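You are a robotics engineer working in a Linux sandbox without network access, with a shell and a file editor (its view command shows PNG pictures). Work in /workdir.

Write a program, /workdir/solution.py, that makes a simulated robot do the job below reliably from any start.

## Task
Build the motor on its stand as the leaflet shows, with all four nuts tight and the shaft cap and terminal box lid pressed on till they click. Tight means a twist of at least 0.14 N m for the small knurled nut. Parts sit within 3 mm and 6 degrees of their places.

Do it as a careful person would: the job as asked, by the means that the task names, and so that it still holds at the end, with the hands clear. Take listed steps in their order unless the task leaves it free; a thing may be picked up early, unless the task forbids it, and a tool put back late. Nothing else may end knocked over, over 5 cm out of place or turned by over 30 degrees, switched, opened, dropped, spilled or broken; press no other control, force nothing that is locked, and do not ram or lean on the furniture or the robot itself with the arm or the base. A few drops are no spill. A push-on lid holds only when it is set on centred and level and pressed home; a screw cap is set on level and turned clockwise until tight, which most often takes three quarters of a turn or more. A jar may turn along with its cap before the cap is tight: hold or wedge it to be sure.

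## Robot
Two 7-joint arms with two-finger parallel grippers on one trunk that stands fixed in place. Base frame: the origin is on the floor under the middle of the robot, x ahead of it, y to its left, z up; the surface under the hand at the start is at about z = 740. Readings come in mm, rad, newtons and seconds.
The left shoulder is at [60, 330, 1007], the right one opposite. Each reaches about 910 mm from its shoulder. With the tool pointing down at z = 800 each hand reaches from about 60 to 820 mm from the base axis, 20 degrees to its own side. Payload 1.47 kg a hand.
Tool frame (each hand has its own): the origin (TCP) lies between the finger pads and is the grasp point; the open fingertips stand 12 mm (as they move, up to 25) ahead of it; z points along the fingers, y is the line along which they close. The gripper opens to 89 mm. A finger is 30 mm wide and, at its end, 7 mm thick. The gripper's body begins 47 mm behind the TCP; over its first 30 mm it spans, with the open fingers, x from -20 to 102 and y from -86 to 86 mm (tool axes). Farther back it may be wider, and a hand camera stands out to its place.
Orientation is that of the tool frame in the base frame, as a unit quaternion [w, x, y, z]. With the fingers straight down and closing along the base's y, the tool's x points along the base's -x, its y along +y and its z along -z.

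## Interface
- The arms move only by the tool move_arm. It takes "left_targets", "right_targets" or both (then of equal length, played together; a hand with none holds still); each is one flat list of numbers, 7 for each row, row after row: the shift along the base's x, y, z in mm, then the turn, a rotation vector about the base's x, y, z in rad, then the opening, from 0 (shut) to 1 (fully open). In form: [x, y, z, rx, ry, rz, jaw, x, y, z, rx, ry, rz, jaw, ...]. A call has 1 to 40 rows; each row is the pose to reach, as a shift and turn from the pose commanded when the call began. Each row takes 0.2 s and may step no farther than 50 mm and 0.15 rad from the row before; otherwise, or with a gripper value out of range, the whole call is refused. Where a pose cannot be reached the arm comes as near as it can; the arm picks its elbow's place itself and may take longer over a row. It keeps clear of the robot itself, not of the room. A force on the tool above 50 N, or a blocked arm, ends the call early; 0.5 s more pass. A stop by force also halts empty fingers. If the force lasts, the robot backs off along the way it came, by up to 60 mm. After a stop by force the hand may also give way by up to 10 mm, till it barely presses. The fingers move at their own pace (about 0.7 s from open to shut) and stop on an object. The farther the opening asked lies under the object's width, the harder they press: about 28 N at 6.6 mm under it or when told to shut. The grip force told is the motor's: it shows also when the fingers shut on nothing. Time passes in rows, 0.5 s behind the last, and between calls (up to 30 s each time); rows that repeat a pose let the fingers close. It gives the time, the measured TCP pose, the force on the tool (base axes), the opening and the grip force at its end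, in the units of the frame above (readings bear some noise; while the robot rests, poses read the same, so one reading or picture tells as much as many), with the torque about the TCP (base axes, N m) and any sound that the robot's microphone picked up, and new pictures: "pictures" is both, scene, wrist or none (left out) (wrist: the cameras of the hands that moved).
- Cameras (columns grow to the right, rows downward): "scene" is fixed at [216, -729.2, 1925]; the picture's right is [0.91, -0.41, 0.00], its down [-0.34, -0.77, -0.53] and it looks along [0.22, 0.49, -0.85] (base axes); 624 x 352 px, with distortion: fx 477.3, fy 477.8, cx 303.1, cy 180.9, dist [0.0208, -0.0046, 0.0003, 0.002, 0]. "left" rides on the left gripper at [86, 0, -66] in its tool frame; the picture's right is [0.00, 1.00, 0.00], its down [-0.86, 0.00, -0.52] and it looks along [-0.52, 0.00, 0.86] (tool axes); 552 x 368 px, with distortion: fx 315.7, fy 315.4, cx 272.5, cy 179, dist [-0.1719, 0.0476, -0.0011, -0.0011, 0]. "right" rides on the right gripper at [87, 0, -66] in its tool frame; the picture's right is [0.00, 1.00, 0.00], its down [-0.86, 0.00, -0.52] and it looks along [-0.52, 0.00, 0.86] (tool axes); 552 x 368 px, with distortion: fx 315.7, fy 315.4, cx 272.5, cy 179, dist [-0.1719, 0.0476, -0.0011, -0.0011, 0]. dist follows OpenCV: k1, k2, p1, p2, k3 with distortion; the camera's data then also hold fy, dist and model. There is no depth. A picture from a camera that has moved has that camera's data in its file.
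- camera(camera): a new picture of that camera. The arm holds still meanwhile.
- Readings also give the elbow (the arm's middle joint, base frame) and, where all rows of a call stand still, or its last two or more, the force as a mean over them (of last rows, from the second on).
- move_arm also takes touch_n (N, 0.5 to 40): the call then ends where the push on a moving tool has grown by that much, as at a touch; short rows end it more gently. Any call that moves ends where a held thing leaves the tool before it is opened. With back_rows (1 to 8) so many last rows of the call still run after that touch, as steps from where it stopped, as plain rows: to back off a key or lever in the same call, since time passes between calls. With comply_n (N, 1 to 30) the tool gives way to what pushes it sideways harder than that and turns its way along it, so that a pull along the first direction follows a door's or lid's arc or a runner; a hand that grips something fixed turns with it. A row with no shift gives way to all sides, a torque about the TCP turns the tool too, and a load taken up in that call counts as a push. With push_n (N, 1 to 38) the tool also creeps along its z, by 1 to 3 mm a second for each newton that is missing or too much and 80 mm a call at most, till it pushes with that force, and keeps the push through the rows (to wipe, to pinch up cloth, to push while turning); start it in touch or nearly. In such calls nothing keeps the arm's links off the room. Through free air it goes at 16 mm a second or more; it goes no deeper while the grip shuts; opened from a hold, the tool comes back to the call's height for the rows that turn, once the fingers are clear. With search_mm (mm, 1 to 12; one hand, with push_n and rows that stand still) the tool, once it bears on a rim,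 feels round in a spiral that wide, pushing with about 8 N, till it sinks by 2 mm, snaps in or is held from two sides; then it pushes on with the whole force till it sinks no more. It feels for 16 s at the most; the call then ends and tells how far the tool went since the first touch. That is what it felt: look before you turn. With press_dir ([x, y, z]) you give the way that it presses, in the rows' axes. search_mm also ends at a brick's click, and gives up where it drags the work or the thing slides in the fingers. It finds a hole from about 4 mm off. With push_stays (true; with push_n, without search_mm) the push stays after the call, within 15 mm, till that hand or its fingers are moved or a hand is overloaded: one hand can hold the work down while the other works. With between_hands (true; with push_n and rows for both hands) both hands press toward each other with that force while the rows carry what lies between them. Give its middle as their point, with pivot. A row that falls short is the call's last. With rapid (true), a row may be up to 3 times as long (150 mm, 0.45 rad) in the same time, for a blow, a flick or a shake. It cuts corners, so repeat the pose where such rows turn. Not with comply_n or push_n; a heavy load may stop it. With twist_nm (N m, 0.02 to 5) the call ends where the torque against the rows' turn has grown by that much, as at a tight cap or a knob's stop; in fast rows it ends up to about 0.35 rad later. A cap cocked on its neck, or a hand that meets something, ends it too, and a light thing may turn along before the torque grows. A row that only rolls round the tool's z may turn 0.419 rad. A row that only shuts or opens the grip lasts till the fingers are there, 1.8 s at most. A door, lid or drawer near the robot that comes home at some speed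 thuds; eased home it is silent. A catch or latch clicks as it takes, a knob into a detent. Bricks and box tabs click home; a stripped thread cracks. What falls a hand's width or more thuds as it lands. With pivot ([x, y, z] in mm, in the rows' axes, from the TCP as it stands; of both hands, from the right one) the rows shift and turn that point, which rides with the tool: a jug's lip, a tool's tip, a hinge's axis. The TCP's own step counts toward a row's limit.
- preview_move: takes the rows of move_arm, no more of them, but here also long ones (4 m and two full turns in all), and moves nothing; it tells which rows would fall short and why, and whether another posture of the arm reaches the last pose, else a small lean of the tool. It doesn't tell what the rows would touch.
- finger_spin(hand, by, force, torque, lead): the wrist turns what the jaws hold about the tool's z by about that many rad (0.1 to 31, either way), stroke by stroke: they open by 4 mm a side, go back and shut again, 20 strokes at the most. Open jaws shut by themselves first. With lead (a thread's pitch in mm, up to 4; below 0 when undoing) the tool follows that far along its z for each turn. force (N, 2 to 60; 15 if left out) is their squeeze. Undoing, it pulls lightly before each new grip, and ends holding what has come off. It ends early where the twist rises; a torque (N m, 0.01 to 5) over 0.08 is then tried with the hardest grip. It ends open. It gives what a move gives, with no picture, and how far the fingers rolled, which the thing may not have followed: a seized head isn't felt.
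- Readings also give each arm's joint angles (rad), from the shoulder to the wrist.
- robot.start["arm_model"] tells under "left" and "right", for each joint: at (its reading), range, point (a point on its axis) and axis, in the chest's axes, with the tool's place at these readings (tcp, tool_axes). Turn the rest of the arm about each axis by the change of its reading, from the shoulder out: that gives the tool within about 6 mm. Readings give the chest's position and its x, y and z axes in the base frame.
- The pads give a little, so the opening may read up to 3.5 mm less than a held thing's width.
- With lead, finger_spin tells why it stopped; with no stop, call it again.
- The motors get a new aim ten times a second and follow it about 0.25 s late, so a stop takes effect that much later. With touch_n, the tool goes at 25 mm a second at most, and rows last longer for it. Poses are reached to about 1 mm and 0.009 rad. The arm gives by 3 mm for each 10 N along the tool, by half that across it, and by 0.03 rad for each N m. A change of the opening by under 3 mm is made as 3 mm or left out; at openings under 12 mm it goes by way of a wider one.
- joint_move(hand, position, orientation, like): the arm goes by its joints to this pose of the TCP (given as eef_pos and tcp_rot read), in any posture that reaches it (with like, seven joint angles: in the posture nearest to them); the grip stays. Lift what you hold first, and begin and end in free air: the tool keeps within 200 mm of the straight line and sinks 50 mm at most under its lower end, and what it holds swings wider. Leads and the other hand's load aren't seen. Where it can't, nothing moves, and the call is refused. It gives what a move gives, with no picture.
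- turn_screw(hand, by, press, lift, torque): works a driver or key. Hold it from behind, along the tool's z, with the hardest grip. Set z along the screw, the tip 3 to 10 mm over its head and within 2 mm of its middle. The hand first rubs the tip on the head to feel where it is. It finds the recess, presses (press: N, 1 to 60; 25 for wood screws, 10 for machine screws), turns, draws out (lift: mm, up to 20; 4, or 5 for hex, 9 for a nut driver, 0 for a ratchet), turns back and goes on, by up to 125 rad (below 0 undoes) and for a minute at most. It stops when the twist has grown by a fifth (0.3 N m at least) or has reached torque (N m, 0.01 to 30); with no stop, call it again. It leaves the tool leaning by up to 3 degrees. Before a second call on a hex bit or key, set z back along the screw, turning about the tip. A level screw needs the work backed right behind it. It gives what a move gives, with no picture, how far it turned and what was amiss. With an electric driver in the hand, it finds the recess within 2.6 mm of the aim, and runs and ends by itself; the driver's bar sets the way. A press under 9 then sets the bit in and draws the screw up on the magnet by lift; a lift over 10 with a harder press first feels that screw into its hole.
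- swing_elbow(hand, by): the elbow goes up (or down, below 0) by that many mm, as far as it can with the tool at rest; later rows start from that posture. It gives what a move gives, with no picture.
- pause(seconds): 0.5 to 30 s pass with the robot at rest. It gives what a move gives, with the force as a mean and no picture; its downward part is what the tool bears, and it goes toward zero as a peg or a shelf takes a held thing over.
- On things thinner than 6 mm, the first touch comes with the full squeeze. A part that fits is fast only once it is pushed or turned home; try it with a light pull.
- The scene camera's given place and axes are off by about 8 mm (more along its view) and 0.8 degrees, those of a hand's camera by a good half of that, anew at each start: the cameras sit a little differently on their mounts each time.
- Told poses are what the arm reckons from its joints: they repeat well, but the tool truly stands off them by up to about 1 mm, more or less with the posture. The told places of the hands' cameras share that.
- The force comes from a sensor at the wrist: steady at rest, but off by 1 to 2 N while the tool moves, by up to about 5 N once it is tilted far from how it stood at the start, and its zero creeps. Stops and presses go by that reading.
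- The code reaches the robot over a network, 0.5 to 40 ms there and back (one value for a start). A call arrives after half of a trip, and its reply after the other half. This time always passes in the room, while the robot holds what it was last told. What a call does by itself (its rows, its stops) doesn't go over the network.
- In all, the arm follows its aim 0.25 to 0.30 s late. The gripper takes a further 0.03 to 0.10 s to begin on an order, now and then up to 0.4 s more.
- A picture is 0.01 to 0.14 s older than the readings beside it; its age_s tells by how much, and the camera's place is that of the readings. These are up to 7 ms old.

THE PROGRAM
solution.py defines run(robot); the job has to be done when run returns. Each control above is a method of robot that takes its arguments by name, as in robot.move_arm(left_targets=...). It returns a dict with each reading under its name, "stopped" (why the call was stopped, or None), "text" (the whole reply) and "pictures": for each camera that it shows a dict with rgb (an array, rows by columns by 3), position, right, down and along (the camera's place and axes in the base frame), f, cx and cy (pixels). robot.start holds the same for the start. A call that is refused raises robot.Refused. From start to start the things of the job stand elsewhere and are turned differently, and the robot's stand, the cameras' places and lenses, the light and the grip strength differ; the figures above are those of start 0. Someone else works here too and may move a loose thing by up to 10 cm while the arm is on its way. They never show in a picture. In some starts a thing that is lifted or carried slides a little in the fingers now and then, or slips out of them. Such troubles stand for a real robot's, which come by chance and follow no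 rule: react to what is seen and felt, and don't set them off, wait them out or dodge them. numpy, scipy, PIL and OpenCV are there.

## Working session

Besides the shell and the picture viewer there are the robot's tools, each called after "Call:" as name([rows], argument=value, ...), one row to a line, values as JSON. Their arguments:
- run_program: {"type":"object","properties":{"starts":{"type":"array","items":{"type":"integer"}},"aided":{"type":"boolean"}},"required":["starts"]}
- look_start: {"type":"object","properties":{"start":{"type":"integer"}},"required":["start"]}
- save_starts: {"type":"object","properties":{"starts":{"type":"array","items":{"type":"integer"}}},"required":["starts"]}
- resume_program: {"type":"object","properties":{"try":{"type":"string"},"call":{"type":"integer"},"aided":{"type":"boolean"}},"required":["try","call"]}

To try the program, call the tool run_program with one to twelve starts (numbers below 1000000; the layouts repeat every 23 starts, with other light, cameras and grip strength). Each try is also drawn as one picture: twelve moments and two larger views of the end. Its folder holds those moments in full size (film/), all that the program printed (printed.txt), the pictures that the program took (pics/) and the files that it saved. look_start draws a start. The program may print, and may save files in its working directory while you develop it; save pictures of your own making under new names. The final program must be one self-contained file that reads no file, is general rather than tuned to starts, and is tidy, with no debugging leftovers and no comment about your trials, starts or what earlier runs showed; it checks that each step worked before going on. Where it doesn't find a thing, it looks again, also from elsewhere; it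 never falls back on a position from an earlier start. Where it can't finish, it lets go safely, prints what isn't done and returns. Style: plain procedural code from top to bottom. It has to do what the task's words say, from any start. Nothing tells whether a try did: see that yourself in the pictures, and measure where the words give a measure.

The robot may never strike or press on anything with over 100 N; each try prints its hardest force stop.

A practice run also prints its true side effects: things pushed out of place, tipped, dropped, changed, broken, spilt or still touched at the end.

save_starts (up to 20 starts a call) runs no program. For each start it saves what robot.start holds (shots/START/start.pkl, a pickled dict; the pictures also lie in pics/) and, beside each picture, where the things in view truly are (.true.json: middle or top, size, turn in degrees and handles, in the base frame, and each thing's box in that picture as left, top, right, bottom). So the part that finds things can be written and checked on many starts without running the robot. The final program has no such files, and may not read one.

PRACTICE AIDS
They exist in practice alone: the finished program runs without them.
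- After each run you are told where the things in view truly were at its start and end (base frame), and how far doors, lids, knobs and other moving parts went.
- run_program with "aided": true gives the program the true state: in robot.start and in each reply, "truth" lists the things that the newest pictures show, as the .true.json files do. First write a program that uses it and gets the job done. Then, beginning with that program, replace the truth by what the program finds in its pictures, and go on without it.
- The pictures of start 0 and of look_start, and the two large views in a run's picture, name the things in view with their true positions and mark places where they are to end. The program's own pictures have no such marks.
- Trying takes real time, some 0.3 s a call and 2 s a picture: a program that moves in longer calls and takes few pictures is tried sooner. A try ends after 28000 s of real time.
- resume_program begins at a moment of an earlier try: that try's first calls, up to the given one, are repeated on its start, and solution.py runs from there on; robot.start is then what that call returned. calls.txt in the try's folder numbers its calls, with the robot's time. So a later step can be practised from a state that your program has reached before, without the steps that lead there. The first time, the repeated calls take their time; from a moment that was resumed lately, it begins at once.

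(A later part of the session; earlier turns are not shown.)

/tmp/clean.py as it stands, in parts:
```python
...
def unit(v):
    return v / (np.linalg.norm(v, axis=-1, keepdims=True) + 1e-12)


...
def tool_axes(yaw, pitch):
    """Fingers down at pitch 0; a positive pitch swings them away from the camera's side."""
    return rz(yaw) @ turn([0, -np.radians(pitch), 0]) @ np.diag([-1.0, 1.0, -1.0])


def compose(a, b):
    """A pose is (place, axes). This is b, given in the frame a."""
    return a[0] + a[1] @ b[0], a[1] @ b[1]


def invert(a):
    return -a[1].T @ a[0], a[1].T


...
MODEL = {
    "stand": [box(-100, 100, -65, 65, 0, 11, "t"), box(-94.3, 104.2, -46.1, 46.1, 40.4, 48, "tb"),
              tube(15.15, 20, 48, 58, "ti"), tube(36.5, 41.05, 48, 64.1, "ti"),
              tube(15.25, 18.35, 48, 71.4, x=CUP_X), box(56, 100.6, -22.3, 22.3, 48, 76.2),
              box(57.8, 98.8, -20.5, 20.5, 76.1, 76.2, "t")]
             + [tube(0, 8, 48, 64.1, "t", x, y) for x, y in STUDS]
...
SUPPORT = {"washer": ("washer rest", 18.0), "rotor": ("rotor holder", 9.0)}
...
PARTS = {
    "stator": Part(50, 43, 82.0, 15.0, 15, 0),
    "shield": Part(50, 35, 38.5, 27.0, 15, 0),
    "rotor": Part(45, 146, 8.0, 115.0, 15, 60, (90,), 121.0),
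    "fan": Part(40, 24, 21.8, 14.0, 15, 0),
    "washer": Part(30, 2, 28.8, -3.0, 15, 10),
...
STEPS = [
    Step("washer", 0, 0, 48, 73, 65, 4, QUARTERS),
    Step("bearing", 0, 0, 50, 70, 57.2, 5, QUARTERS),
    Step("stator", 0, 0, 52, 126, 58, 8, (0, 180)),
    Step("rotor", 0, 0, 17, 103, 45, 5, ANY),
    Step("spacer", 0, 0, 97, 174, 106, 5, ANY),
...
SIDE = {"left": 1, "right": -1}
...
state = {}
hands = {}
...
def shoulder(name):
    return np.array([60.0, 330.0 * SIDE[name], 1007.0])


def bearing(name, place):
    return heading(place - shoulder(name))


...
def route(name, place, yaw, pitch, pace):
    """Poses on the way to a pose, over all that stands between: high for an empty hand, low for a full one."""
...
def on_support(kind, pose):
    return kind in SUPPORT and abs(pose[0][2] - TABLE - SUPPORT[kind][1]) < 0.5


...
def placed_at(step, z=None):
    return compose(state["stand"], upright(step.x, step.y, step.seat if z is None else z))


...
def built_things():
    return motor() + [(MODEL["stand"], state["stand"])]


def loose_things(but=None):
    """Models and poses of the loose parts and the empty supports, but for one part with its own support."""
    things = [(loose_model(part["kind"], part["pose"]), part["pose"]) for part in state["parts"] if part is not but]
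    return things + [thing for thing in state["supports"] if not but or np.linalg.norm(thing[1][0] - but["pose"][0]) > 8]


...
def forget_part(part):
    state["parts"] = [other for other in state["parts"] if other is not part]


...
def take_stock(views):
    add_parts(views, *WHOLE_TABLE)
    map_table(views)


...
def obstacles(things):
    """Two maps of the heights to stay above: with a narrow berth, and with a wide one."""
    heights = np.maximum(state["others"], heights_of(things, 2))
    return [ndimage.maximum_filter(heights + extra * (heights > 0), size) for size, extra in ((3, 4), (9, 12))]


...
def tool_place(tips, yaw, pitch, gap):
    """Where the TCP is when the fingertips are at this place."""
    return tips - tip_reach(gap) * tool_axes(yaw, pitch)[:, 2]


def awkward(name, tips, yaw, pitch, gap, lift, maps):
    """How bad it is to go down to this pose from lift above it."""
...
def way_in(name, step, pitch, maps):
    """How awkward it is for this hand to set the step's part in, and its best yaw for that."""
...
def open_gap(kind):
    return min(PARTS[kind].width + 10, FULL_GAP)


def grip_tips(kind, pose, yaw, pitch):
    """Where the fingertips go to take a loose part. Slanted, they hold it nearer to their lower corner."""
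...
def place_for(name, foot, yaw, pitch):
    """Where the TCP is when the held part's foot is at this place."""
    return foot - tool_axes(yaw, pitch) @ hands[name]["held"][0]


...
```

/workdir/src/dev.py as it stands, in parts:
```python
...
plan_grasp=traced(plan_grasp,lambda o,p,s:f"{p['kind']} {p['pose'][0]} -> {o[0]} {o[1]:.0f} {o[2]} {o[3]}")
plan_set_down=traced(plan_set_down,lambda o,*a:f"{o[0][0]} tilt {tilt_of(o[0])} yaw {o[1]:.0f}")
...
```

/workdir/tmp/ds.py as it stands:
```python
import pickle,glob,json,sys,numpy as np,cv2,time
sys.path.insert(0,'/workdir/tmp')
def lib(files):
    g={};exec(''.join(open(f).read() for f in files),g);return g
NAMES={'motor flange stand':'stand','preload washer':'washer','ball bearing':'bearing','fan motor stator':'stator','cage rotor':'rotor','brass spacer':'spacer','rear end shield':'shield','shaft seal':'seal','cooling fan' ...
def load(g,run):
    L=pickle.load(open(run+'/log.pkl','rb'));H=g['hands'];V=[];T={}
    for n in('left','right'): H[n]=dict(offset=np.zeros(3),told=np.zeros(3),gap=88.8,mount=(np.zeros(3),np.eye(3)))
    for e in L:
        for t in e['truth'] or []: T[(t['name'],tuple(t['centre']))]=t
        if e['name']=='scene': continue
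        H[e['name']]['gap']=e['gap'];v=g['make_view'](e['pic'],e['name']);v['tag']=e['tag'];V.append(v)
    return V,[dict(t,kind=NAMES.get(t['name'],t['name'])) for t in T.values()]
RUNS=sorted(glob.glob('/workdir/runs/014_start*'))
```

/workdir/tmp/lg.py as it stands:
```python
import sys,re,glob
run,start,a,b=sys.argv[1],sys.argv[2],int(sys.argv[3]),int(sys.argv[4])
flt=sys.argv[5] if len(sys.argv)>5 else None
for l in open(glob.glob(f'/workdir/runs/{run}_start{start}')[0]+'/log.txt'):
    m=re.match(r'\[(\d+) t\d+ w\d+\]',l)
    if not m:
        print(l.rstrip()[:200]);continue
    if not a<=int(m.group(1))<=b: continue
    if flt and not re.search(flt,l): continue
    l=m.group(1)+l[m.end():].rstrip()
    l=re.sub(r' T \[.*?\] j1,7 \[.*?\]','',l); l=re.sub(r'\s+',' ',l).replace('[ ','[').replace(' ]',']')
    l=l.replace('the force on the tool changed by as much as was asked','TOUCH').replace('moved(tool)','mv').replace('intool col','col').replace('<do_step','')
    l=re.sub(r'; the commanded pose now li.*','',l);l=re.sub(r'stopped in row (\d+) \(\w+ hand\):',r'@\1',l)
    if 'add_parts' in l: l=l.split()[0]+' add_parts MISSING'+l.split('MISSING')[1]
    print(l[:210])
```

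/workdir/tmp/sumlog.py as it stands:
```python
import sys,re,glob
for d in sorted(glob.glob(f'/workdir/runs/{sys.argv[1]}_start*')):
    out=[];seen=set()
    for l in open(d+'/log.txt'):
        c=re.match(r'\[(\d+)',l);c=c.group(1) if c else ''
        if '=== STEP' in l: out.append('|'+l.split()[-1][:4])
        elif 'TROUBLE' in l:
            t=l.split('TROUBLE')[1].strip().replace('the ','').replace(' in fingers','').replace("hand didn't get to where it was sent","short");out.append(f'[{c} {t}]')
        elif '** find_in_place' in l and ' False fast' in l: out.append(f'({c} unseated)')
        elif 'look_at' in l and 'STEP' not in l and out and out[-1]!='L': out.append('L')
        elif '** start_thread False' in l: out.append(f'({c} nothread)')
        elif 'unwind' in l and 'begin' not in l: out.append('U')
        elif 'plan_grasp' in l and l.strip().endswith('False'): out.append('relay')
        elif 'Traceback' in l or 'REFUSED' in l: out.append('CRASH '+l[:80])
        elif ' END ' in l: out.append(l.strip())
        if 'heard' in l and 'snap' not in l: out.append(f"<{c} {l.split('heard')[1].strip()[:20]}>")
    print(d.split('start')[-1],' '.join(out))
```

```bash
cd /workdir/tmp; cat > plan.py <<'E'
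from ds import *
np.set_printoptions(suppress=True,precision=1,linewidth=170)
g=lib(sorted(glob.glob('/workdir/src/[0-9]*.py')));globals().update({k:v for k,v in g.items() if not k.startswith('__')})
M=pickle.load(open('/workdir/tmp/mounts.pkl','rb'))
for i in map(int,sys.argv[1:]):
    r=RUNS[i];V,T=load(g,r);S=M[r]['S'];t0=time.time()
    state.update({"done":0,"parts":[],"supports":[],"stand":S})
    for n in SIDE: hands[n].update(mount=M[r][n],p=np.array([400,SIDE[n]*420,1060.]),yaw=50*SIDE[n],pitch=0,held=None)
    take_stock(V);t1=time.time();txt=''
    if i in(3,12): state['stand']=(S[0]+38*unit((shoulder('left' if S[0][1]>0 else 'right')-S[0])*(1,1,0)),S[1])
    for step in STEPS:
        part=[p for p in state['parts'] if p['kind']==step.kind][0];kind=step.kind
        n,y,p,d=plan_grasp(part,step)
        tips=grip_tips(kind,part['pose'],y,p)
        c=awkward(n,tips,y,p,open_gap(step.kind),55,obstacles(loose_things(part)+built_things()))
        w=way_in(n,step,p,obstacles(loose_things(part)))
        forget_part(part)
        if on_support(kind,part['pose']): state['supports'].append((MODEL[SUPPORT[kind][0]],part['pose']))
        h=hands[n];place=tool_place(tips,y,p,PARTS[kind].width)
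        h.update(p=place+(0,0,25),yaw=y,pitch=p,R=tool_axes(y,p),kind=kind,gap=PARTS[kind].width,held=compose(invert((place,tool_axes(y,p))),part['pose']))
        txt+=f" {step.kind[:4]} {n[0]}{SIDE[n]*(y-bearing(n,part['pose'][0])):.0f}"+(f"/{p}" if p else '')+(f" c{c:.0f}" if c>5 else '')+(f" in{w[0]:.0f}" if w[0]>11 else '')+('' if d else f" RELAY{plan_set_down(n,step,p)[0][0][:2]}")
        if d:
            R=route(n,place_for(n,placed_at(step,step.hover+3)[0],w[1],p),w[1],p,25.)
            txt+=f" [{len(R)} {R[0][0][2]-740:.0f} {max(q[0][2] for q in R)-740:.0f} {R[-1][0][2]-740:.0f}];"
        h['held']=None
        state['done']+=1
    print(r[-2:],round(t1-t0),round(time.time()-t1),txt,flush=True)
E
python3 plan.py 0 3 8
```

```text
23 20 8  wash l57 [9 65 162 162]; bear r99 [12 90 166 166]; stat l257 c14 [21 100 167 167]; roto l258 [14 210 277 277]; spac l259 [20 60 209 209]; bear l256 [12 63 212 212]; shie r114 [10 86 234 234]; nut r85 [10 72 208 208]; nut r81 [18 71 208 208]; nut r84 [15 71 208 208]; nut r77 [21 71 220 220]; seal r74 [13 60 209 209]; fan r70 [11 73 222 222]; cap l141 [18 93 211 211]; lid r66 c6 [37 73 184 184]; capa r67 [8 106 241 220];
26 18 6  wash l22 [12 65 162 162]; bear l23 [9 70 166 166]; stat l38 [8 90 167 167]; roto l172/-10 [15 209 276 276]; spac l171 [15 60 209 209]; bear l179 [17 63 212 212]; shie l198 [8 142 234 234]; nut r43/20 c95 in262 RELAY[496.  44.] nut l192 [23 71 207 207]; nut r48 in621 RELAY[592. -60.] nut l199 [22 71 208 208]; seal l195 [13 60 209 209]; fan r47 in616 RELAY[ 480. -176.] cap l192 [12 62 211 211]; lid l224/-10 [8 64 183 183]; capa l170 [21 101 220 220];
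31 18 7  wash l142 [10 65 162 162]; bear l221 [19 127 166 166]; stat l266 [12 64 167 167]; roto l253/-5 [15 210 277 277]; spac l258 c8 [8 94 209 209]; bear l251 [14 63 212 212]; shie l196/-20 c12 RELAY[572. 400.] nut r38 [16 71 220 210]; nut r35 [11 71 208 208]; nut r41 [11 71 208 208]; nut r47 [12 71 220 220]; seal r51 [10 60 209 209]; fan r45 [17 73 222 222]; cap r155/-10 RELAY[ 716. -260.] lid l175 [7 65 184 184]; capa l180 [23 101 220 220];
```

Call:
run_program(starts=[50,51,52,53,54,58], aided=true)

```text
start 50: the program ran to its end; ended at 816 s after 377 calls; force stops 0; side effects: none; picture: runs/017_start50/film.png
truly, at the start (base frame, mm): motor flange stand middle [580.0, 18.0, 798.0], turned -96.0 degrees; preload washer middle [461.0, 245.0, 759.0], turned -88.0 degrees; ball bearing middle [522.0, 347.0, 744.0], turned 135.0 degrees; fan motor stator middle [522.0, 457.0, 762.0], turned -158.0 degrees; cage rotor middle [566.0, 214.0, 822.0], turned -124.0 degrees; brass spacer middle [436.0, 156.0, 744.0], turned 39.0 degrees; ball bearing middle [418.0, -33.0, 744.0], turned -169.0 degrees; rear end shield middle [515.0, -289.0, 757.0], turned -59.0 degrees; shaft seal middle [690.0, -57.0, 744.0], turned -64.0 degrees; cooling fan middle [635.0, -200.0, 752.0], turned 171.0 degrees; run capacitor middle [660.0, 190.0, 771.0], turned -118.0 degrees; small knurled nut middle [374.0, 175.0, 750.0], turned 12.0 degrees; small knurled nut middle [388.0, -270.0, 750.0], turned -116.0 degrees; small knurled nut middle [588.0, -383.0, 750.0], turned 4.0 degrees; small knurled nut middle [426.0, -90.0, 750.0], turned -20.0 degrees; shaft cap middle [650.0, -339.0, 747.0], turned -4.0 degrees
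truly, at the end (base frame, mm): motor flange stand middle [580.0, 18.0, 798.0], turned -96.0 degrees; fan motor stator middle [581.0, 20.0, 814.0], turned 174.0 degrees; rear end shield middle [581.0, 20.0, 841.0], turned -5.0 degrees; cooling fan middle [580.0, 20.0, 882.0], turned -165.0 degrees; run capacitor middle [588.0, 89.0, 819.0], turned 117.0 degrees; small knurled nut middle [552.0, 55.0, 858.0], turned -151.0 degrees; small knurled nut middle [616.0, 49.0, 858.0], turned -170.0 degrees; shaft cap middle [580.0, 20.0, 902.0], turned 37.0 degrees; washer rest middle [461.0, 245.0, 749.0], turned -88.0 degrees; short stepped mandrel middle [560.0, 620.0, 793.0], turned -90.0 degrees; rotor holder middle [566.0, 214.0, 765.0], turned -124.0 degrees; red pole coil middle [575.0, -674.0, 752.0], turned 0.0 degrees

start 51: the program ran to its end; ended at 891 s after 431 calls; force stops 0; side effects: none; picture: runs/017_start51/film.png
truly, at the start (base frame, mm): motor flange stand middle [514.0, 19.0, 798.0], turned 160.0 degrees; preload washer middle [437.0, 203.0, 759.0], turned -95.0 degrees; ball bearing middle [609.0, 201.0, 744.0], turned -114.0 degrees; fan motor stator middle [520.0, 476.0, 762.0], turned 32.0 degrees; cage rotor middle [706.0, 377.0, 822.0], turned -105.0 degrees; brass spacer middle [511.0, 365.0, 744.0], turned -28.0 degrees; ball bearing middle [686.0, 108.0, 744.0], turned -83.0 degrees; rear end shield middle [524.0, -198.0, 757.0], turned -162.0 degrees; shaft seal middle [575.0, -108.0, 744.0], turned -6.0 degrees; cooling fan middle [498.0, -337.0, 752.0], turned 150.0 degrees; run capacitor middle [633.0, -165.0, 771.0], turned 20.0 degrees; small knurled nut middle [636.0, -216.0, 750.0], turned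 80.0 degrees; small knurled nut middle [682.0, -253.0, 750.0], turned 98.0 degrees; small knurled nut middle [406.0, -171.0, 750.0], turned 168.0 degrees; small knurled nut middle [384.0, -128.0, 750.0], turned 152.0 degrees; shaft cap middle [735.0, -273.0, 747.0], turned -73.0 degrees
truly, at the end (base frame, mm): motor flange stand middle [514.0, 19.0, 798.0], turned 160.0 degrees; ball bearing middle [516.0, 19.0, 850.0], turned -125.0 degrees; fan motor stator middle [516.0, 18.0, 814.0], turned 71.0 degrees; cage rotor middle [516.0, 19.0, 830.0], turned -144.0 degrees; rear end shield middle [516.0, 19.0, 841.0], turned -110.0 degrees; shaft seal middle [516.0, 19.0, 863.0], turned 1.0 degrees; cooling fan middle [516.0, 18.0, 882.0], turned -170.0 degrees; run capacitor middle [581.0, -5.0, 819.0], turned -122.0 degrees; small knurled nut middle [535.0, -22.0, 858.0], turned 68.0 degrees; small knurled nut middle [556.0, 38.0, 858.0], turned -30.0 degrees; small knurled nut middle [475.0, -1.0, 858.0], turned -164.0 degrees; shaft cap middle [516.0, 19.0, 902.0], turned -34.0 degrees; terminal box lid middle [442.0, 45.0, 818.0], turned 71.0 degrees; short stepped mandrel middle [560.0, 620.0, 793.0], turned -90.0 degrees; washer rest middle [437.0, 203.0, 749.0], turned -95.0 degrees; rotor holder middle [706.0, 377.0, 765.0], turned -105.0 degrees

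start 52: the program ran to its end; ended at 499 s after 374 calls; force stops 0; side effects: none; picture: runs/017_start52/film.png
truly, at the start (base frame, mm): motor flange stand middle [491.0, 55.0, 798.0], turned 89.0 degrees; preload washer middle [418.0, 206.0, 759.0], turned -96.0 degrees; ball bearing middle [518.0, 224.0, 744.0], turned -90.0 degrees; fan motor stator middle [484.0, 476.0, 762.0], turned -78.0 degrees; cage rotor middle [608.0, 371.0, 822.0], turned -95.0 degrees; brass spacer middle [379.0, 284.0, 744.0], turned 46.0 degrees; ball bearing middle [584.0, 242.0, 744.0], turned 160.0 degrees; rear end shield middle [573.0, -118.0, 757.0], turned -83.0 degrees; shaft seal middle [432.0, -201.0, 744.0], turned -84.0 degrees; cooling fan middle [693.0, -272.0, 752.0], turned -8.0 degrees; run capacitor middle [734.0, -119.0, 771.0], turned 44.0 degrees; small knurled nut middle [614.0, 108.0, 750.0], turned -65.0 degrees; small knurled nut middle [488.0, -139.0, 750.0], turned -91.0 degrees; small knurled nut middle [514.0, -305.0, 750.0], turned 147.0 degrees; small knurled nut middle [582.0, -234.0, 750.0], turned 70.0 degrees; shaft cap middle [461.0, -282.0, 747.0], turned 84.0 degrees
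truly, at the end (base frame, mm): motor flange stand middle [491.0, 55.0, 798.0], turned 89.0 degrees; fan motor stator middle [484.0, 476.0, 762.0], turned -78.0 degrees; cage rotor middle [608.0, 371.0, 822.0], turned -95.0 degrees; brass spacer middle [379.0, 284.0, 744.0], turned 46.0 degrees; ball bearing middle [607.0, 225.0, 744.0], turned 165.0 degrees; rear end shield middle [573.0, -118.0, 757.0], turned -83.0 degrees; cooling fan middle [693.0, -272.0, 752.0], turned -8.0 degrees; run capacitor middle [734.0, -119.0, 771.0], turned 44.0 degrees; small knurled nut middle [614.0, 108.0, 750.0], turned -65.0 degrees; small knurled nut middle [488.0, -139.0, 750.0], turned -91.0 degrees; small knurled nut middle [514.0, -305.0, 750.0], turned 147.0 degrees; small knurled nut middle [582.0, -234.0, 750.0], turned 70.0 degrees; shaft cap middle [461.0, -282.0, 747.0], turned 84.0 degrees; terminal box lid middle [725.0, 206.0, 748.0], turned 135.0 degrees; rotor holder middle [608.0, 371.0, 765.0], turned -95.0 degrees; short stepped mandrel middle [560.0, 620.0, 793.0], turned -90.0 degrees
Not done: bearing, stator, rotor, spacer, bearing, shield, nut, nut, nut, nut, seal, fan, cap, lid, capacitor (the bearing didn't get into its place).

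start 53: the program ran to its end; ended at 868 s after 426 calls; force stops 0; side effects: none; picture: runs/017_start53/film.png
truly, at the start (base frame, mm): motor flange stand middle [630.0, -12.0, 798.0], turned -90.0 degrees; preload washer middle [494.0, 131.0, 759.0], turned -93.0 degrees; ball bearing middle [525.0, 31.0, 744.0], turned 105.0 degrees; fan motor stator middle [600.0, 159.0, 762.0], turned -80.0 degrees; cage rotor middle [688.0, 272.0, 822.0], turned -87.0 degrees; brass spacer middle [810.0, 169.0, 744.0], turned -101.0 degrees; ball bearing middle [461.0, 66.0, 744.0], turned -108.0 degrees; rear end shield middle [564.0, -188.0, 757.0], turned 19.0 degrees; shaft seal middle [725.0, -156.0, 744.0], turned 1.0 degrees; cooling fan middle [807.0, -341.0, 752.0], turned -77.0 degrees; run capacitor middle [710.0, 145.0, 771.0], turned 125.0 degrees; small knurled nut middle [698.0, -194.0, 750.0], turned 88.0 degrees; small knurled nut middle [647.0, -296.0, 750.0], turned -140.0 degrees; small knurled nut middle [494.0, -96.0, 750.0], turned 40.0 degrees; small knurled nut middle [527.0, -289.0, 750.0], turned 128.0 degrees; shaft cap middle [496.0, -364.0, 747.0], turned 158.0 degrees
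truly, at the end (base frame, mm): motor flange stand middle [630.0, -12.0, 798.0], turned -90.0 degrees; fan motor stator middle [630.0, -10.0, 814.0], turned -91.0 degrees; rear end shield middle [630.0, -11.0, 841.0], turned 0.0 degrees; cooling fan middle [630.0, -10.0, 882.0], turned -46.0 degrees; run capacitor middle [630.0, 58.0, 819.0], turned -100.0 degrees; small knurled nut middle [598.0, 22.0, 858.0], turned -159.0 degrees; small knurled nut middle [598.0, -42.0, 858.0], turned 25.0 degrees; small knurled nut middle [662.0, -42.0, 858.0], turned 101.0 degrees; small knurled nut middle [662.0, 22.0, 858.0], turned -67.0 degrees; shaft cap middle [630.0, -10.0, 902.0], turned -164.0 degrees; terminal box lid middle [630.0, -88.0, 818.0], turned 180.0 degrees; washer rest middle [494.0, 131.0, 749.0], turned -93.0 degrees; rotor holder middle [688.0, 272.0, 765.0], turned -87.0 degrees

start 54: the program ran to its end; ended at 867 s after 428 calls; force stops 0; side effects: none; picture: runs/017_start54/film.png
truly, at the start (base frame, mm): motor flange stand middle [582.0, 52.0, 798.0], turned -8.0 degrees; preload washer middle [495.0, 259.0, 759.0], turned -126.0 degrees; ball bearing middle [623.0, 365.0, 744.0], turned -174.0 degrees; fan motor stator middle [724.0, 198.0, 762.0], turned -105.0 degrees; cage rotor middle [746.0, 350.0, 822.0], turned -53.0 degrees; brass spacer middle [736.0, 115.0, 744.0], turned 123.0 degrees; ball bearing middle [533.0, 364.0, 744.0], turned 93.0 degrees; rear end shield middle [766.0, -19.0, 757.0], turned -10.0 degrees; shaft seal middle [508.0, -157.0, 744.0], turned 163.0 degrees; cooling fan middle [684.0, -327.0, 752.0], turned 24.0 degrees; run capacitor middle [599.0, 185.0, 771.0], turned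 133.0 degrees; small knurled nut middle [594.0, -164.0, 750.0], turned -52.0 degrees; small knurled nut middle [454.0, -186.0, 750.0], turned -116.0 degrees; small knurled nut middle [707.0, -199.0, 750.0], turned -121.0 degrees; small knurled nut middle [503.0, -265.0, 750.0], turned 112.0 degrees; shaft cap middle [804.0, -259.0, 747.0], turned -167.0 degrees
truly, at the end (base frame, mm): motor flange stand middle [582.0, 52.0, 798.0], turned -8.0 degrees; fan motor stator middle [580.0, 51.0, 814.0], turned 82.0 degrees; rear end shield middle [580.0, 52.0, 841.0], turned -7.0 degrees; cooling fan middle [580.0, 52.0, 882.0], turned 66.0 degrees; run capacitor middle [512.0, 61.0, 819.0], turned -40.0 degrees; small knurled nut middle [616.0, 79.0, 858.0], turned -58.0 degrees; small knurled nut middle [544.0, 24.0, 858.0], turned 45.0 degrees; small knurled nut middle [553.0, 88.0, 858.0], turned -70.0 degrees; shaft cap middle [580.0, 52.0, 902.0], turned -126.0 degrees; terminal box lid middle [657.0, 42.0, 818.0], turned -8.0 degrees; washer rest middle [495.0, 259.0, 749.0], turned -126.0 degrees; short stepped mandrel middle [610.0, 620.0, 793.0], turned -90.0 degrees

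start 58: the program ran to its end; ended at 68 s after 34 calls; force stops 0; side effects: none; picture: runs/017_start58/film.png
truly, at the start (base frame, mm): motor flange stand middle [700.0, 110.0, 798.0], turned 0.0 degrees; preload washer middle [481.0, 203.0, 759.0], turned -66.0 degrees; ball bearing middle [719.0, 329.0, 744.0], turned -2.0 degrees; fan motor stator middle [633.0, 252.0, 762.0], turned 104.0 degrees; cage rotor middle [791.0, 413.0, 822.0], turned -69.0 degrees; brass spacer middle [489.0, 134.0, 744.0], turned 113.0 degrees; ball bearing middle [527.0, 427.0, 744.0], turned 66.0 degrees; rear end shield middle [576.0, -209.0, 757.0], turned -86.0 degrees; shaft seal middle [644.0, -100.0, 744.0], turned 44.0 degrees; cooling fan middle [768.0, -74.0, 752.0], turned -177.0 degrees; run capacitor middle [741.0, 243.0, 771.0], turned 100.0 degrees; small knurled nut middle [561.0, -40.0, 750.0], turned 108.0 degrees; small knurled nut middle [571.0, 15.0, 750.0], turned 16.0 degrees; small knurled nut middle [496.0, 7.0, 750.0], turned 87.0 degrees; small knurled nut middle [724.0, 5.0, 750.0], turned 6.0 degrees; shaft cap middle [641.0, -48.0, 747.0], turned -34.0 degrees
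truly, at the end (base frame, mm): motor flange stand middle [700.0, 110.0, 798.0], turned 0.0 degrees; preload washer middle [481.0, 203.0, 759.0], turned -66.0 degrees; ball bearing middle [719.0, 329.0, 744.0], turned -2.0 degrees; fan motor stator middle [633.0, 252.0, 762.0], turned 104.0 degrees; cage rotor middle [791.0, 413.0, 822.0], turned -69.0 degrees; brass spacer middle [489.0, 134.0, 744.0], turned 113.0 degrees; ball bearing middle [527.0, 427.0, 744.0], turned 66.0 degrees; rear end shield middle [576.0, -209.0, 757.0], turned -86.0 degrees; shaft seal middle [644.0, -100.0, 744.0], turned 44.0 degrees; cooling fan middle [768.0, -74.0, 752.0], turned -177.0 degrees; run capacitor middle [741.0, 243.0, 771.0], turned 100.0 degrees; small knurled nut middle [561.0, -40.0, 750.0], turned 108.0 degrees; small knurled nut middle [571.0, 15.0, 750.0], turned 16.0 degrees; small knurled nut middle [496.0, 7.0, 750.0], turned 87.0 degrees; small knurled nut middle [724.0, 5.0, 750.0], turned 6.0 degrees; shaft cap middle [641.0, -48.0, 747.0], turned -34.0 degrees
Not done: washer, bearing, stator, rotor, spacer, bearing, shield, nut, nut, nut, nut, seal, fan, cap, lid, capacitor (the stand wasn't found).
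```

```bash
cd /workdir; python3 tmp/sumlog.py 017; python3 tmp/lg.py 017 58 0 40; ls runs/017_start50; cat runs/017_start50/*.txt | head -5 | cut -c1-300
```

```text
50 |wash |bear |stat |roto |spac |bear |shie |nut |nut |nut |nut |seal |fan |cap |lid |capa [377 t816 w2144] END 16
51 |wash |bear |stat |roto |spac |bear |shie |nut |nut |nut |nut [267 nut slipped out of fingers] L relay relay |seal [344 seal has swung round] [344 seal has swung round] |fan |cap |lid |capa [431 t891 w2293] END 16
52 |wash |bear (71 unseated) L [88 fingers met something beside bearing] [94 fingers didn't get hold of bearing] relay relay relay relay relay relay relay relay relay relay relay relay relay relay relay relay relay relay relay relay [374 t499 w851] END 1
53 |wash |bear |stat |roto |spac relay |bear |shie |nut |nut |nut |nut |seal |fan relay |cap [375 right short] [375 right short] |lid relay |capa [426 t868 w2199] END 16
54 |wash |bear |stat L relay |roto |spac |bear |shie relay |nut |nut |nut |nut |seal |fan |cap relay |lid |capa [428 t867 w2173] END 16
58 [34 t68 w122] END 0
1 R unwind<begin joint_move p [400.3 -418.7 1060.] tip 307.9 yaw -50/-0 gap 88.8 0N F [0.2 0. -0.1]
2 L unwind<begin joint_move p [399.5 420.1 1059.5] tip 307.4 yaw 50/-0 gap 88.8 0N F [0.1 -0.2 0.1]
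3 R travel<look_at 12 p [481.4 -40. 1079.1] tip 327.0 yaw -0/-10 gap 88.8 0N F [0. 0.1 0.]
4 ** find_stand 0.44
5 R travel<look_at 10 p [541.4 -194.1 937.8] tip 185.7 yaw -15/-10 gap 88.8 0N F [0. 0.2 -0.2]
7 R travel<look_at 14 p [553.3 -183.1 938.4] tip 186.3 yaw -85/-10 gap 88.8 0N F [0.1 -0.4 -0.2]
9 R travel<look_at 16 p [566.8 -192.8 937.3] tip 185.2 yaw -165/-10 gap 88.8 0N F [-0.2 -0.4 -0.2]
11 R travel<look_at 16 p [560.3 -208.4 939.2] tip 187.1 yaw -245/-10 gap 88.8 0N F [-0.1 0.1 0.1]
12 ** calibrate right [574.8 -208. 740.] -0.9 q 0.10 [2.4 11.1 -18.5]
12 ** calibrate right [575.3 -206.8 740.] -178.1 q 0.10 [6.9 12.3 -17.5]
13 R travel<look_at 24 p [443.7 -44.7 1031.] tip 278.9 yaw -75/-10 gap 88.8 0N F [0.2 -0.3 0.]
14 R travel<look_at 14 p [383.9 38.9 1077.8] tip 325.7 yaw 14/-10 gap 88.8 0N F [0.2 0.3 -0.2]
15 ** find_stand 0.67
16 R travel<look_at 27 p [732.5 91.3 936.6] tip 184.5 yaw -138/-25 gap 88.8 0N F [0.2 -1.1 0.]
18 R travel<look_at 2 p [732.4 91.5 936.7] tip 184.6 yaw -138/-25 gap 88.8 0N F [0.2 -1. 0.1]
20 R travel<look_at 3 p [728.7 94.8 937.3] tip 185.2 yaw -148/-25 gap 88.8 0N F [0. -0.9 0.4]
22 R travel<look_at 3 p [727.4 97.7 935.8] tip 183.7 yaw -158/-25 gap 88.8 0N F [0.1 -0.9 0.3]
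23 ** calibrate right [765.7 115.5 740.] 0.7 q 0.25 [-6.6 4.8 -21.2]
23 ** calibrate right [756. 106. 740.] 176.5 q 0.23 [6.3 -7.6 -20.5]
24 R travel<look_at 28 p [572.8 -104.3 1079.2] tip 327.1 yaw -11/-10 gap 88.8 0N F [0.1 0.2 -0.2]
25 ** find_stand 0.61
26 R travel<look_at 24 p [725.3 106.2 934.6] tip 182.5 yaw -136/-25 gap 88.8 0N F [0.5 -0.7 -0.1]
28 R travel<look_at 2 p [724.2 106.5 937.8] tip 185.7 yaw -136/-25 gap 88.8 0N F [0.1 -1. 0.]
30 R travel<look_at 3 p [721.8 109.9 936.7] tip 184.6 yaw -146/-25 gap 88.8 0N F [0.1 -0.9 0.1]
32 R travel<look_at 3 p [720.1 113.8 937.2] tip 185.1 yaw -156/-25 gap 88.8 0N F [0.2 -0.8 0.1]
33 ** calibrate right [763.9 113.2 740.] -0.9 q 0.22 [1.1 5.7 -19.4]
33 ** calibrate right [755.8 118.9 740.] -178.3 q 0.18 [7.3 0.6 -17.4]
33 ** free_hands
34 R travel<park 18 p [399.6 -419.7 1058.9] tip 306.8 yaw -205/0 gap 88.8 0N F [0.2 0. 0.]
34 END 0
calls.txt
ck_108.2.pkl
ck_135.7.pkl
ck_166.1.pkl
ck_193.7.pkl
ck_216.3.pkl
ck_241.0.pkl
ck_268.3.pkl
ck_363.1.pkl
ck_480.6.pkl
ck_580.9.pkl
ck_67.1.pkl
ck_686.1.pkl
ck_707.9.pkl
ck_730.4.pkl
ck_752.9.pkl
ck_774.0.pkl
dbg
film
film.png
log.txt
pics
printed.txt
solution.py
1 2.6 s joint_move
2 4.7 s joint_move
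3 7.6 s move_arm
4 7.6 s camera
5 10.4 s move_arm
```

View /workdir/runs/017_start50/film.png

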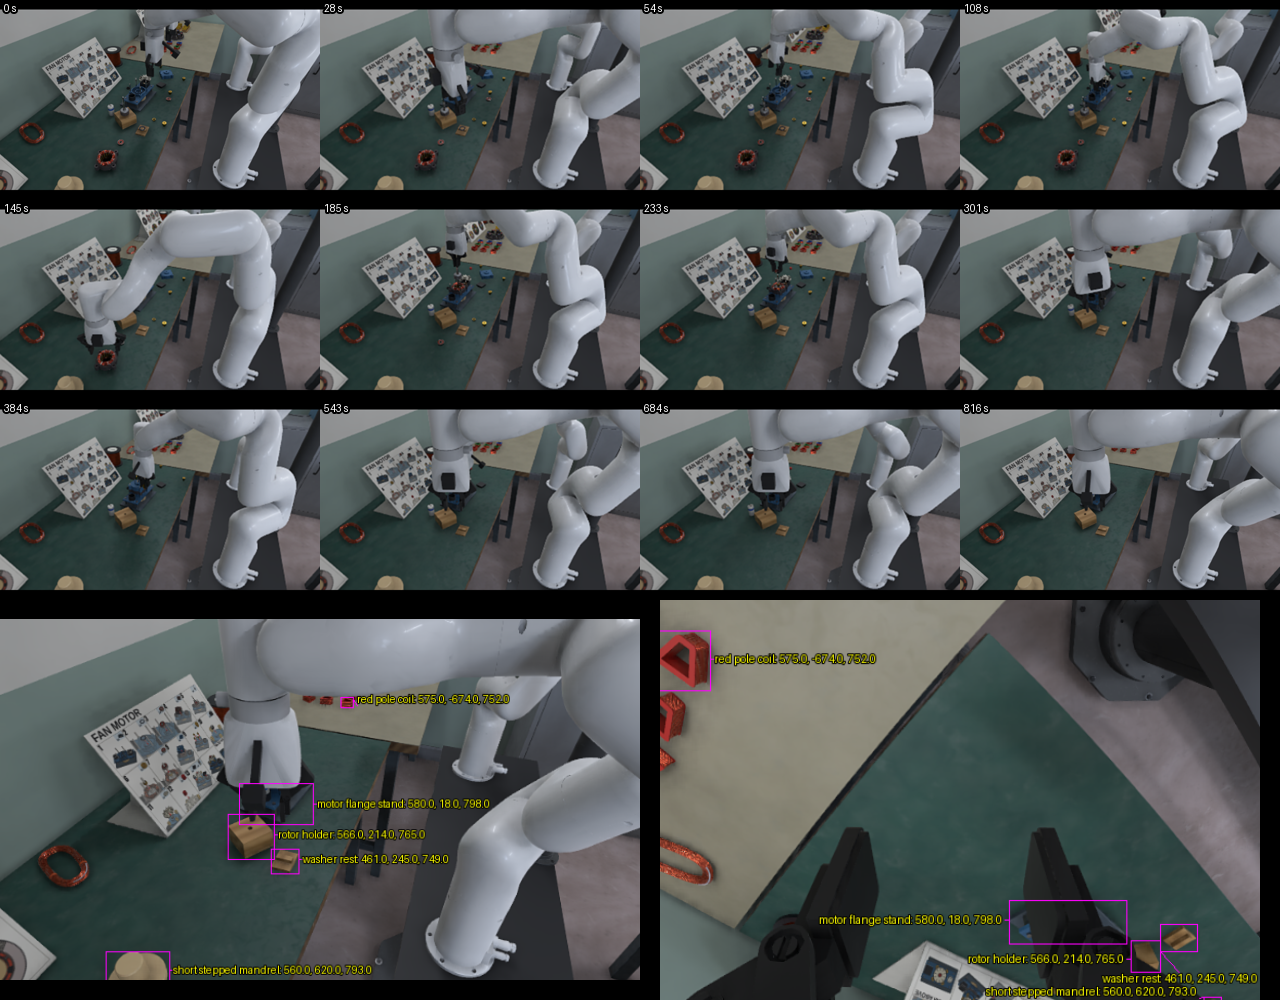

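```bash
cd /workdir; ls runs/017_start58/pics | head -30; cat tmp/cr.py; python3 - <<'E'
import cv2,glob,numpy as np
fs=sorted(glob.glob('/workdir/runs/017_start58/pics/*right.png'))
print(fs)
ims=[cv2.imread(f) for f in fs]
sel=[ims[i] for i in (1,6,7,11)] if len(ims)>11 else ims[:4]
cv2.imwrite('/workdir/tmp/o.jpg',np.vstack([np.hstack(sel[:2]),np.hstack(sel[2:])]))
E
python3 tmp/lg.py 017 52 54 112
```

```text
000_left.json
000_left.png
000_right.json
000_right.png
000_scene.json
000_scene.png
005_right.json
005_right.png
007_right.json
007_right.png
010_right.json
010_right.png
012_right.json
012_right.png
015_right.json
015_right.png
019_right.json
019_right.png
022_right.json
022_right.png
024_right.json
024_right.png
026_right.json
026_right.png
028_right.json
028_right.png
031_right.json
031_right.png
034_right.json
034_right.png
import sys,cv2,numpy as np,os
# cr.py out cols x0 y0 x1 y1 scale files...
out,cols=sys.argv[1],int(sys.argv[2]);x0,y0,x1,y1=map(int,sys.argv[3:7]);sc=float(sys.argv[7]);I=[]
for f in sys.argv[8:]:
    im=cv2.resize(cv2.imread(f)[y0:y1,x0:x1],None,fx=sc,fy=sc,interpolation=cv2.INTER_AREA if sc<1 else cv2.INTER_CUBIC)
    t=f.split('/');cv2.putText(im,t[-3].split('start')[-1]+' '+t[-1][:-4],(3,13),0,.45,(255,255,255),1,cv2.LINE_AA);I.append(im)
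I+=[I[0]*0]*(-len(I)%cols)
cv2.imwrite(out,np.vstack([np.hstack(I[i:i+cols]) for i in range(0,len(I),cols)]))
['/workdir/runs/017_start58/pics/000_right.png', '/workdir/runs/017_start58/pics/005_right.png', '/workdir/runs/017_start58/pics/007_right.png', '/workdir/runs/017_start58/pics/010_right.png', '/workdir/runs/017_start58/pics/012_right.png', '/workdir/runs/017_start58/pics/015_right.png', '/workdir/runs/017_start58/pics/019_right.png', '/workdir/runs/017_start58/pics/022_right.png', '/workdir/runs/017_start58/pics/024_right.png', '/workdir/runs/017_start58/pics/026_right.png', '/workdir/runs/017_start58/pics/028_right.png', '/workdir/runs/017_start58/pics/031_right.png', '/workdir/runs/017_start58/pics/034_right.png', '/workdir/runs/017_start58/pics/036_right.png', '/workdir/runs/017_start58/pics/038_right.png', '/workdir/runs/017_start58/pics/040_right.png']
54 fit follow_stand<find_in_place stand q 0.70 n 1229 mv [0.3 -0.2 -0.] z -0.0 lean 0.0 yaw 88.4 at [490.6 52.8] TRUE-est [0.3 0.1] z 0 tilt 0 yaw 89.0
54 fit follow_stand<find_in_place stand q 0.70 n 1229 mv [0.3 -0.2 -0.] z -0.0 lean 0.0 yaw 88.4 at [490.6 52.8] TRUE-est [0.3 0.1] z 0 tilt 0 yaw 89.0
54 fit find_in_place<follow_up washer q 0.47 n 74 mv [0.1 -0.4 0.] z 48.0 lean 0.0 yaw 88.4 at [490.5 52.4] TRUE-est [-0.5 0.6] z 48 tilt 0 yaw -108.0
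54 fit find_in_place<follow_up washer q 0.32 n 106 mv [0. 0. 0.1] z 66.7 lean 0.4 yaw 88.4 at [484.6 55.8] TRUE-est [5.4 -2.8] z 48 tilt 0 yaw -108.0
54 ** find_in_place washer 48.0 True fast False
54 ** follow_up
54 === STEP 1 bearing
54 ** plan_grasp bearing [518.1 223.3 740.] -> left 225 0 True
55 L travel<approach 27 p [511.2 181.1 954.8] tip 194.1 yaw 168/0 gap 60.4 0N F [0.2 0.1 0.]
56 L travel<approach 13 p [517.4 224.8 801.9] tip 41.2 yaw 225/0 gap 60.4 0N F [0.1 0. 0.1]
57 identify bearing q 0.98 col 1.00 mv [0.4 0.4 -0.] z 0.0 lean 0.0 yaw 0.0 at [518.7 223.3] TRUE-est [-0.7 0.7] z 0 tilt 0 yaw -90.0
57 ** approach
58 L grasp<bring 1 p [517.5 224.7 801.9] tip 38.0 yaw 225/0 gap 40.3 0N F [0.4 0.1 0.]
59 L settle<grasp 2 p [519.1 224.3 783.9] tip 20.0 yaw 225/0 gap 40.3 0N F [0.1 -0.2 0.2]
60 L settle<grasp 2 p [518.2 224. 784.3] tip 20.4 yaw 225/0 gap 40.3 0N F [0. -0.3 -0.1]
61 L grasp<bring 1 p [517.9 224.4 767.8] tip 3.9 yaw 225/0 gap 40.3 0N F [0. -0.1 0.1]
62 L grasp<bring 2 p [517.8 224.4 767.8] tip 3.1 yaw 225/0 gap 28.9 25N F [-0.1 -0.2 0.3]
63 L rise<grasp 3 p [517.8 224.2 793.1] tip 28.4 yaw 225/0 gap 28.9 25N F [0. 0.2 -0.5]
63 ** grasp
64 L travel<line_up 16 p [490. 54.4 840.7] tip 76.0 yaw 178/0 gap 28.9 25N F [0. -0.2 0.1]
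65 fit measure_hold<line_up bearing q 0.96 n 160 mv [-0.4 0.1 -0.] z 73.0 lean 0.3 yaw -46.5 at [490.2 53.3] TRUE-est [-0.2 0.7] z 73 tilt 0 yaw -136.0
65 fit measure_hold<line_up bearing q 0.96 n 160 mv [-0. 0.1 0.] z 73.5 lean 0.5 yaw -46.5 at [490.6 53.3] TRUE-est [-0.6 0.7] z 73 tilt 0 yaw -136.0
65 ** measure_hold held [0.1 0.1 27.8] level 0.4
65 fit follow_stand<line_up stand q 0.65 n 1167 mv [0.9 0.6 -0.] z -0.0 lean 0.0 yaw 88.4 at [491.5 52.2] TRUE-est [-0.6 0.7] z 0 tilt 0 yaw 89.0
65 fit follow_stand<line_up stand q 0.65 n 1166 mv [-0.1 -0.4 -0.] z -0.0 lean 0.0 yaw 88.4 at [491.5 52.2] TRUE-est [-0.6 0.7] z 0 tilt 0 yaw 89.0
66 L settle<line_up 2 p [491.1 53.5 833.8] tip 69.1 yaw 178/0 gap 28.9 25N F [0.2 -0.1 -0.2]
67 L lower<feel_in 5 p [491.1 53.3 823.7] tip 59.0 yaw 178/0 gap 28.9 25N F [0. 0. -0.2] @5 TOUCH
67 ** lower bearing foot 56.0
68 L lower<press_home 3 p [491.3 53.4 823.2] tip 58.5 yaw 178/0 gap 28.9 24N F [-0.4 0.4 0.4] @3 TOUCH
68 ** lower bearing foot 55.5
69 L open_fingers<set_in 2 p [491.3 53.4 823.2] tip 59.0 yaw 178/0 gap 37.2 0N F [0.1 0.1 0.]
69 ** set_in
70 L travel<find_in_place 2 p [490.8 52.9 848.1] tip 83.9 yaw 178/0 gap 37.2 0N F [0.3 0.1 0.]
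71 fit follow_stand<find_in_place stand q 0.66 n 1263 mv [-0. -0.1 -0.] z -0.0 lean 0.0 yaw 88.4 at [491.5 52.3] TRUE-est [-0.5 0.6] z 0 tilt 0 yaw 89.0
71 fit follow_stand<find_in_place stand q 0.66 n 1263 mv [-0. -0.1 -0.] z -0.0 lean 0.0 yaw 88.4 at [491.5 52.3] TRUE-est [-0.5 0.6] z 0 tilt 0 yaw 89.0
71 fit find_in_place<follow_up bearing q 0.24 n 179 mv [0.2 -0.1 0.1] z 49.9 lean 0.0 yaw 88.4 at [491.7 52.5] TRUE-est [-0.7 0.5] z 49 tilt 12 yaw -136.0
71 fit find_in_place<follow_up bearing q 0.46 n 179 mv [0. -0. 0.] z 52.0 lean 1.3 yaw 88.3 at [488.5 52.3] TRUE-est [2.6 0.6] z 49 tilt 12 yaw -136.0
71 ** find_in_place bearing None False fast False
72 L travel<look_at 26 p [457. 49. 999.4] tip 247.3 yaw 27/-13 gap 88.9 0N F [-0.2 0.3 0.]
73 L travel<look_at 5 p [451.9 48.1 1018.1] tip 266.0 yaw 7/-15 gap 88.9 0N F [0. 0.1 0.1]
75 L travel<look_at 23 p [537.9 9.5 1014.1] tip 262.0 yaw 137/-10 gap 88.9 0N F [0.1 0. 0.1]
76 add_parts MISSING ['bearing']
76 ** stray_spots bearing [[np.float64(490.0), np.float64(52.0), np.float64(788.0)], [np.float64(604.0), np.float64(242.0), np.float64(740.0)]]
77 L travel<look_at 24 p [475.7 51.8 932.1] tip 180.0 yaw 7/-10 gap 88.9 0N F [0.1 0.1 0.2]
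78 identify bearing q 0.71 col 1.00 mv [-1.8 0.1 -0.3] z 48.0 lean 0.0 yaw 0.0 at [491.3 52.6] TRUE-est [-0.3 0.4] z 49 tilt 12 yaw -136.0
78 ** look_near
78 ** follow_up
78 ** plan_grasp bearing [491.3 52.6 788.] -> left 0 0 True
79 L travel<approach 7 p [490.4 52.6 849.9] tip 89.1 yaw 0/0 gap 60.0 0N F [0. 0. 0.4]
80 identify bearing q 0.46 col 1.00 mv [-1.5 0. -0.] z 48.0 lean 0.0 yaw 0.0 at [492.8 52.6] TRUE-est [-1.8 0.4] z 49 tilt 12 yaw -136.0
80 ** approach
81 L grasp<bring 1 p [491.1 53.1 849.7] tip 85.8 yaw 0/0 gap 39.9 0N F [0.2 0. 0.2]
82 L settle<grasp 2 p [491.7 53.4 831.7] tip 67.8 yaw 0/0 gap 39.9 0N F [-0.3 0.1 0.]
83 L grasp<bring 1 p [492.8 53.1 819.9] tip 56.0 yaw 0/0 gap 39.9 0N F [-0.1 0.8 -0.1] @1 TOUCH
84 L rise<grasp 4 p [492.7 52.9 860.8] tip 96.9 yaw 0/0 gap 39.9 0N F [-0.1 0.3 0.]
85 L travel<look_at 8 p [453.4 49.2 1018.7] tip 266.5 yaw 7/-15 gap 88.5 0N F [0.1 -0.1 0.2]
87 L travel<look_at 23 p [539. 10.1 1014.] tip 261.8 yaw 137/-10 gap 88.5 0N F [0.1 0.2 0.1]
88 add_parts MISSING []
88 ** stray_spots bearing [[np.float64(603.0), np.float64(243.0), np.float64(740.0)], [np.float64(477.0), np.float64(63.0), np.float64(790.0)]]
88 ** look_near
88 !! grasp TROUBLE the fingers met something beside the bearing
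88 ** free_hands
88 ** plan_grasp bearing [492.8 52.6 788.] -> left 90 0 True
89 L travel<approach 13 p [491.5 53.4 849.2] tip 88.5 yaw 90/0 gap 60.4 0N F [0.1 0.4 -0.2]
90 identify bearing q 0.47 col 1.00 mv [-2.9 3.2 0.] z 48.0 lean 0.0 yaw 0.0 at [489.7 55.5] TRUE-est [1.3 -2.5] z 49 tilt 12 yaw -136.0
90 ** approach
91 L grasp<bring 1 p [491.5 53.4 849.3] tip 85.4 yaw 90/0 gap 40.3 0N F [-0.1 0. 0.]
92 L settle<grasp 2 p [489.8 56.4 831.7] tip 67.8 yaw 90/0 gap 40.3 0N F [0.2 0.2 0.]
93 L grasp<bring 1 p [490.1 56.1 816.6] tip 52.8 yaw 90/0 gap 40.7 1N F [1.9 -0.1 0.6]
94 L grasp<bring 2 p [490.5 56.1 816.6] tip 52.7 yaw 90/0 gap 39.9 25N F [4.4 -0.6 0.1]
94 !! grasp TROUBLE the fingers didn't get hold of the bearing
95 L open_fingers<free_hands 2 p [489.7 55.9 816.5] tip 53.5 yaw 90/0 gap 47.1 0N F [0.3 0.2 0.]
96 L rise<free_hands 5 p [489.9 56.1 866.9] tip 103.9 yaw 90/0 gap 47.5 0N F [0.1 0.1 0.]
96 ** free_hands
96 ** plan_grasp bearing [585.1 241.1 740.] -> left 120 0 False
97 L travel<approach 12 p [584.4 242.7 801.6] tip 40.7 yaw 120/0 gap 59.7 0N F [-0.2 0. 0.5]
98 identify bearing q 0.89 col 1.00 mv [0.5 0.6 0.] z 0.0 lean 0.0 yaw 0.0 at [584.8 240.4] TRUE-est [-0.8 1.6] z 0 tilt 0 yaw 160.0
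98 ** approach
99 L grasp<bring 1 p [584.4 242.3 801.7] tip 37.8 yaw 120/0 gap 39.5 0N F [0.2 0. 0.2]
100 L settle<grasp 2 p [584.9 241.3 783.5] tip 19.6 yaw 120/0 gap 39.5 0N F [0.2 -0.1 0.]
101 L settle<grasp 2 p [583.7 240.7 783.3] tip 19.4 yaw 120/0 gap 39.5 0N F [0.2 0.1 -0.2]
102 L settle<grasp 2 p [584.3 242. 783.4] tip 19.5 yaw 120/0 gap 39.5 0N F [0. 0.2 0.2]
103 L settle<grasp 2 p [584.8 241.1 783.2] tip 19.3 yaw 120/0 gap 39.5 0N F [-0.1 -0.1 0.1]
104 L grasp<bring 1 p [584.9 241.2 768.6] tip 4.7 yaw 120/0 gap 39.5 0N F [0.3 0.2 0.3]
105 L grasp<bring 2 p [584.9 241.2 768.5] tip 3.8 yaw 120/0 gap 29.6 24N F [0. -0.1 0.2]
106 L rise<grasp 3 p [584.8 241.5 793.3] tip 28.6 yaw 120/0 gap 29.6 25N F [0. 0. -0.3]
106 ** grasp
106 ** plan_set_down [608. 224. 740.] tilt 0 yaw 120
107 L travel<set_down 5 p [608. 224.1 798.6] tip 33.9 yaw 120/0 gap 29.6 25N F [-0.1 0.3 -0.2]
108 L settle<set_down 2 p [607.8 225.2 794.9] tip 30.2 yaw 120/0 gap 29.6 24N F [0.1 0. -0.3]
109 L settle<set_down 2 p [608. 224. 794.5] tip 29.8 yaw 120/0 gap 29.6 25N F [0.1 0. -0.4]
110 L settle<set_down 2 p [607.4 225.1 794.5] tip 29.8 yaw 120/0 gap 29.6 25N F [-0.1 -0.2 -0.2]
111 L lower<set_down 10 p [608.1 225.2 768.3] tip 3.6 yaw 120/0 gap 29.6 25N F [0. -0.1 0.6] @9 TOUCH
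111 ** lower bearing foot -0.2
112 L open_fingers<set_down 2 p [608.1 225.2 768.3] tip 4.2 yaw 120/0 gap 37.6 0N F [-0.1 -0.1 0.3]
```

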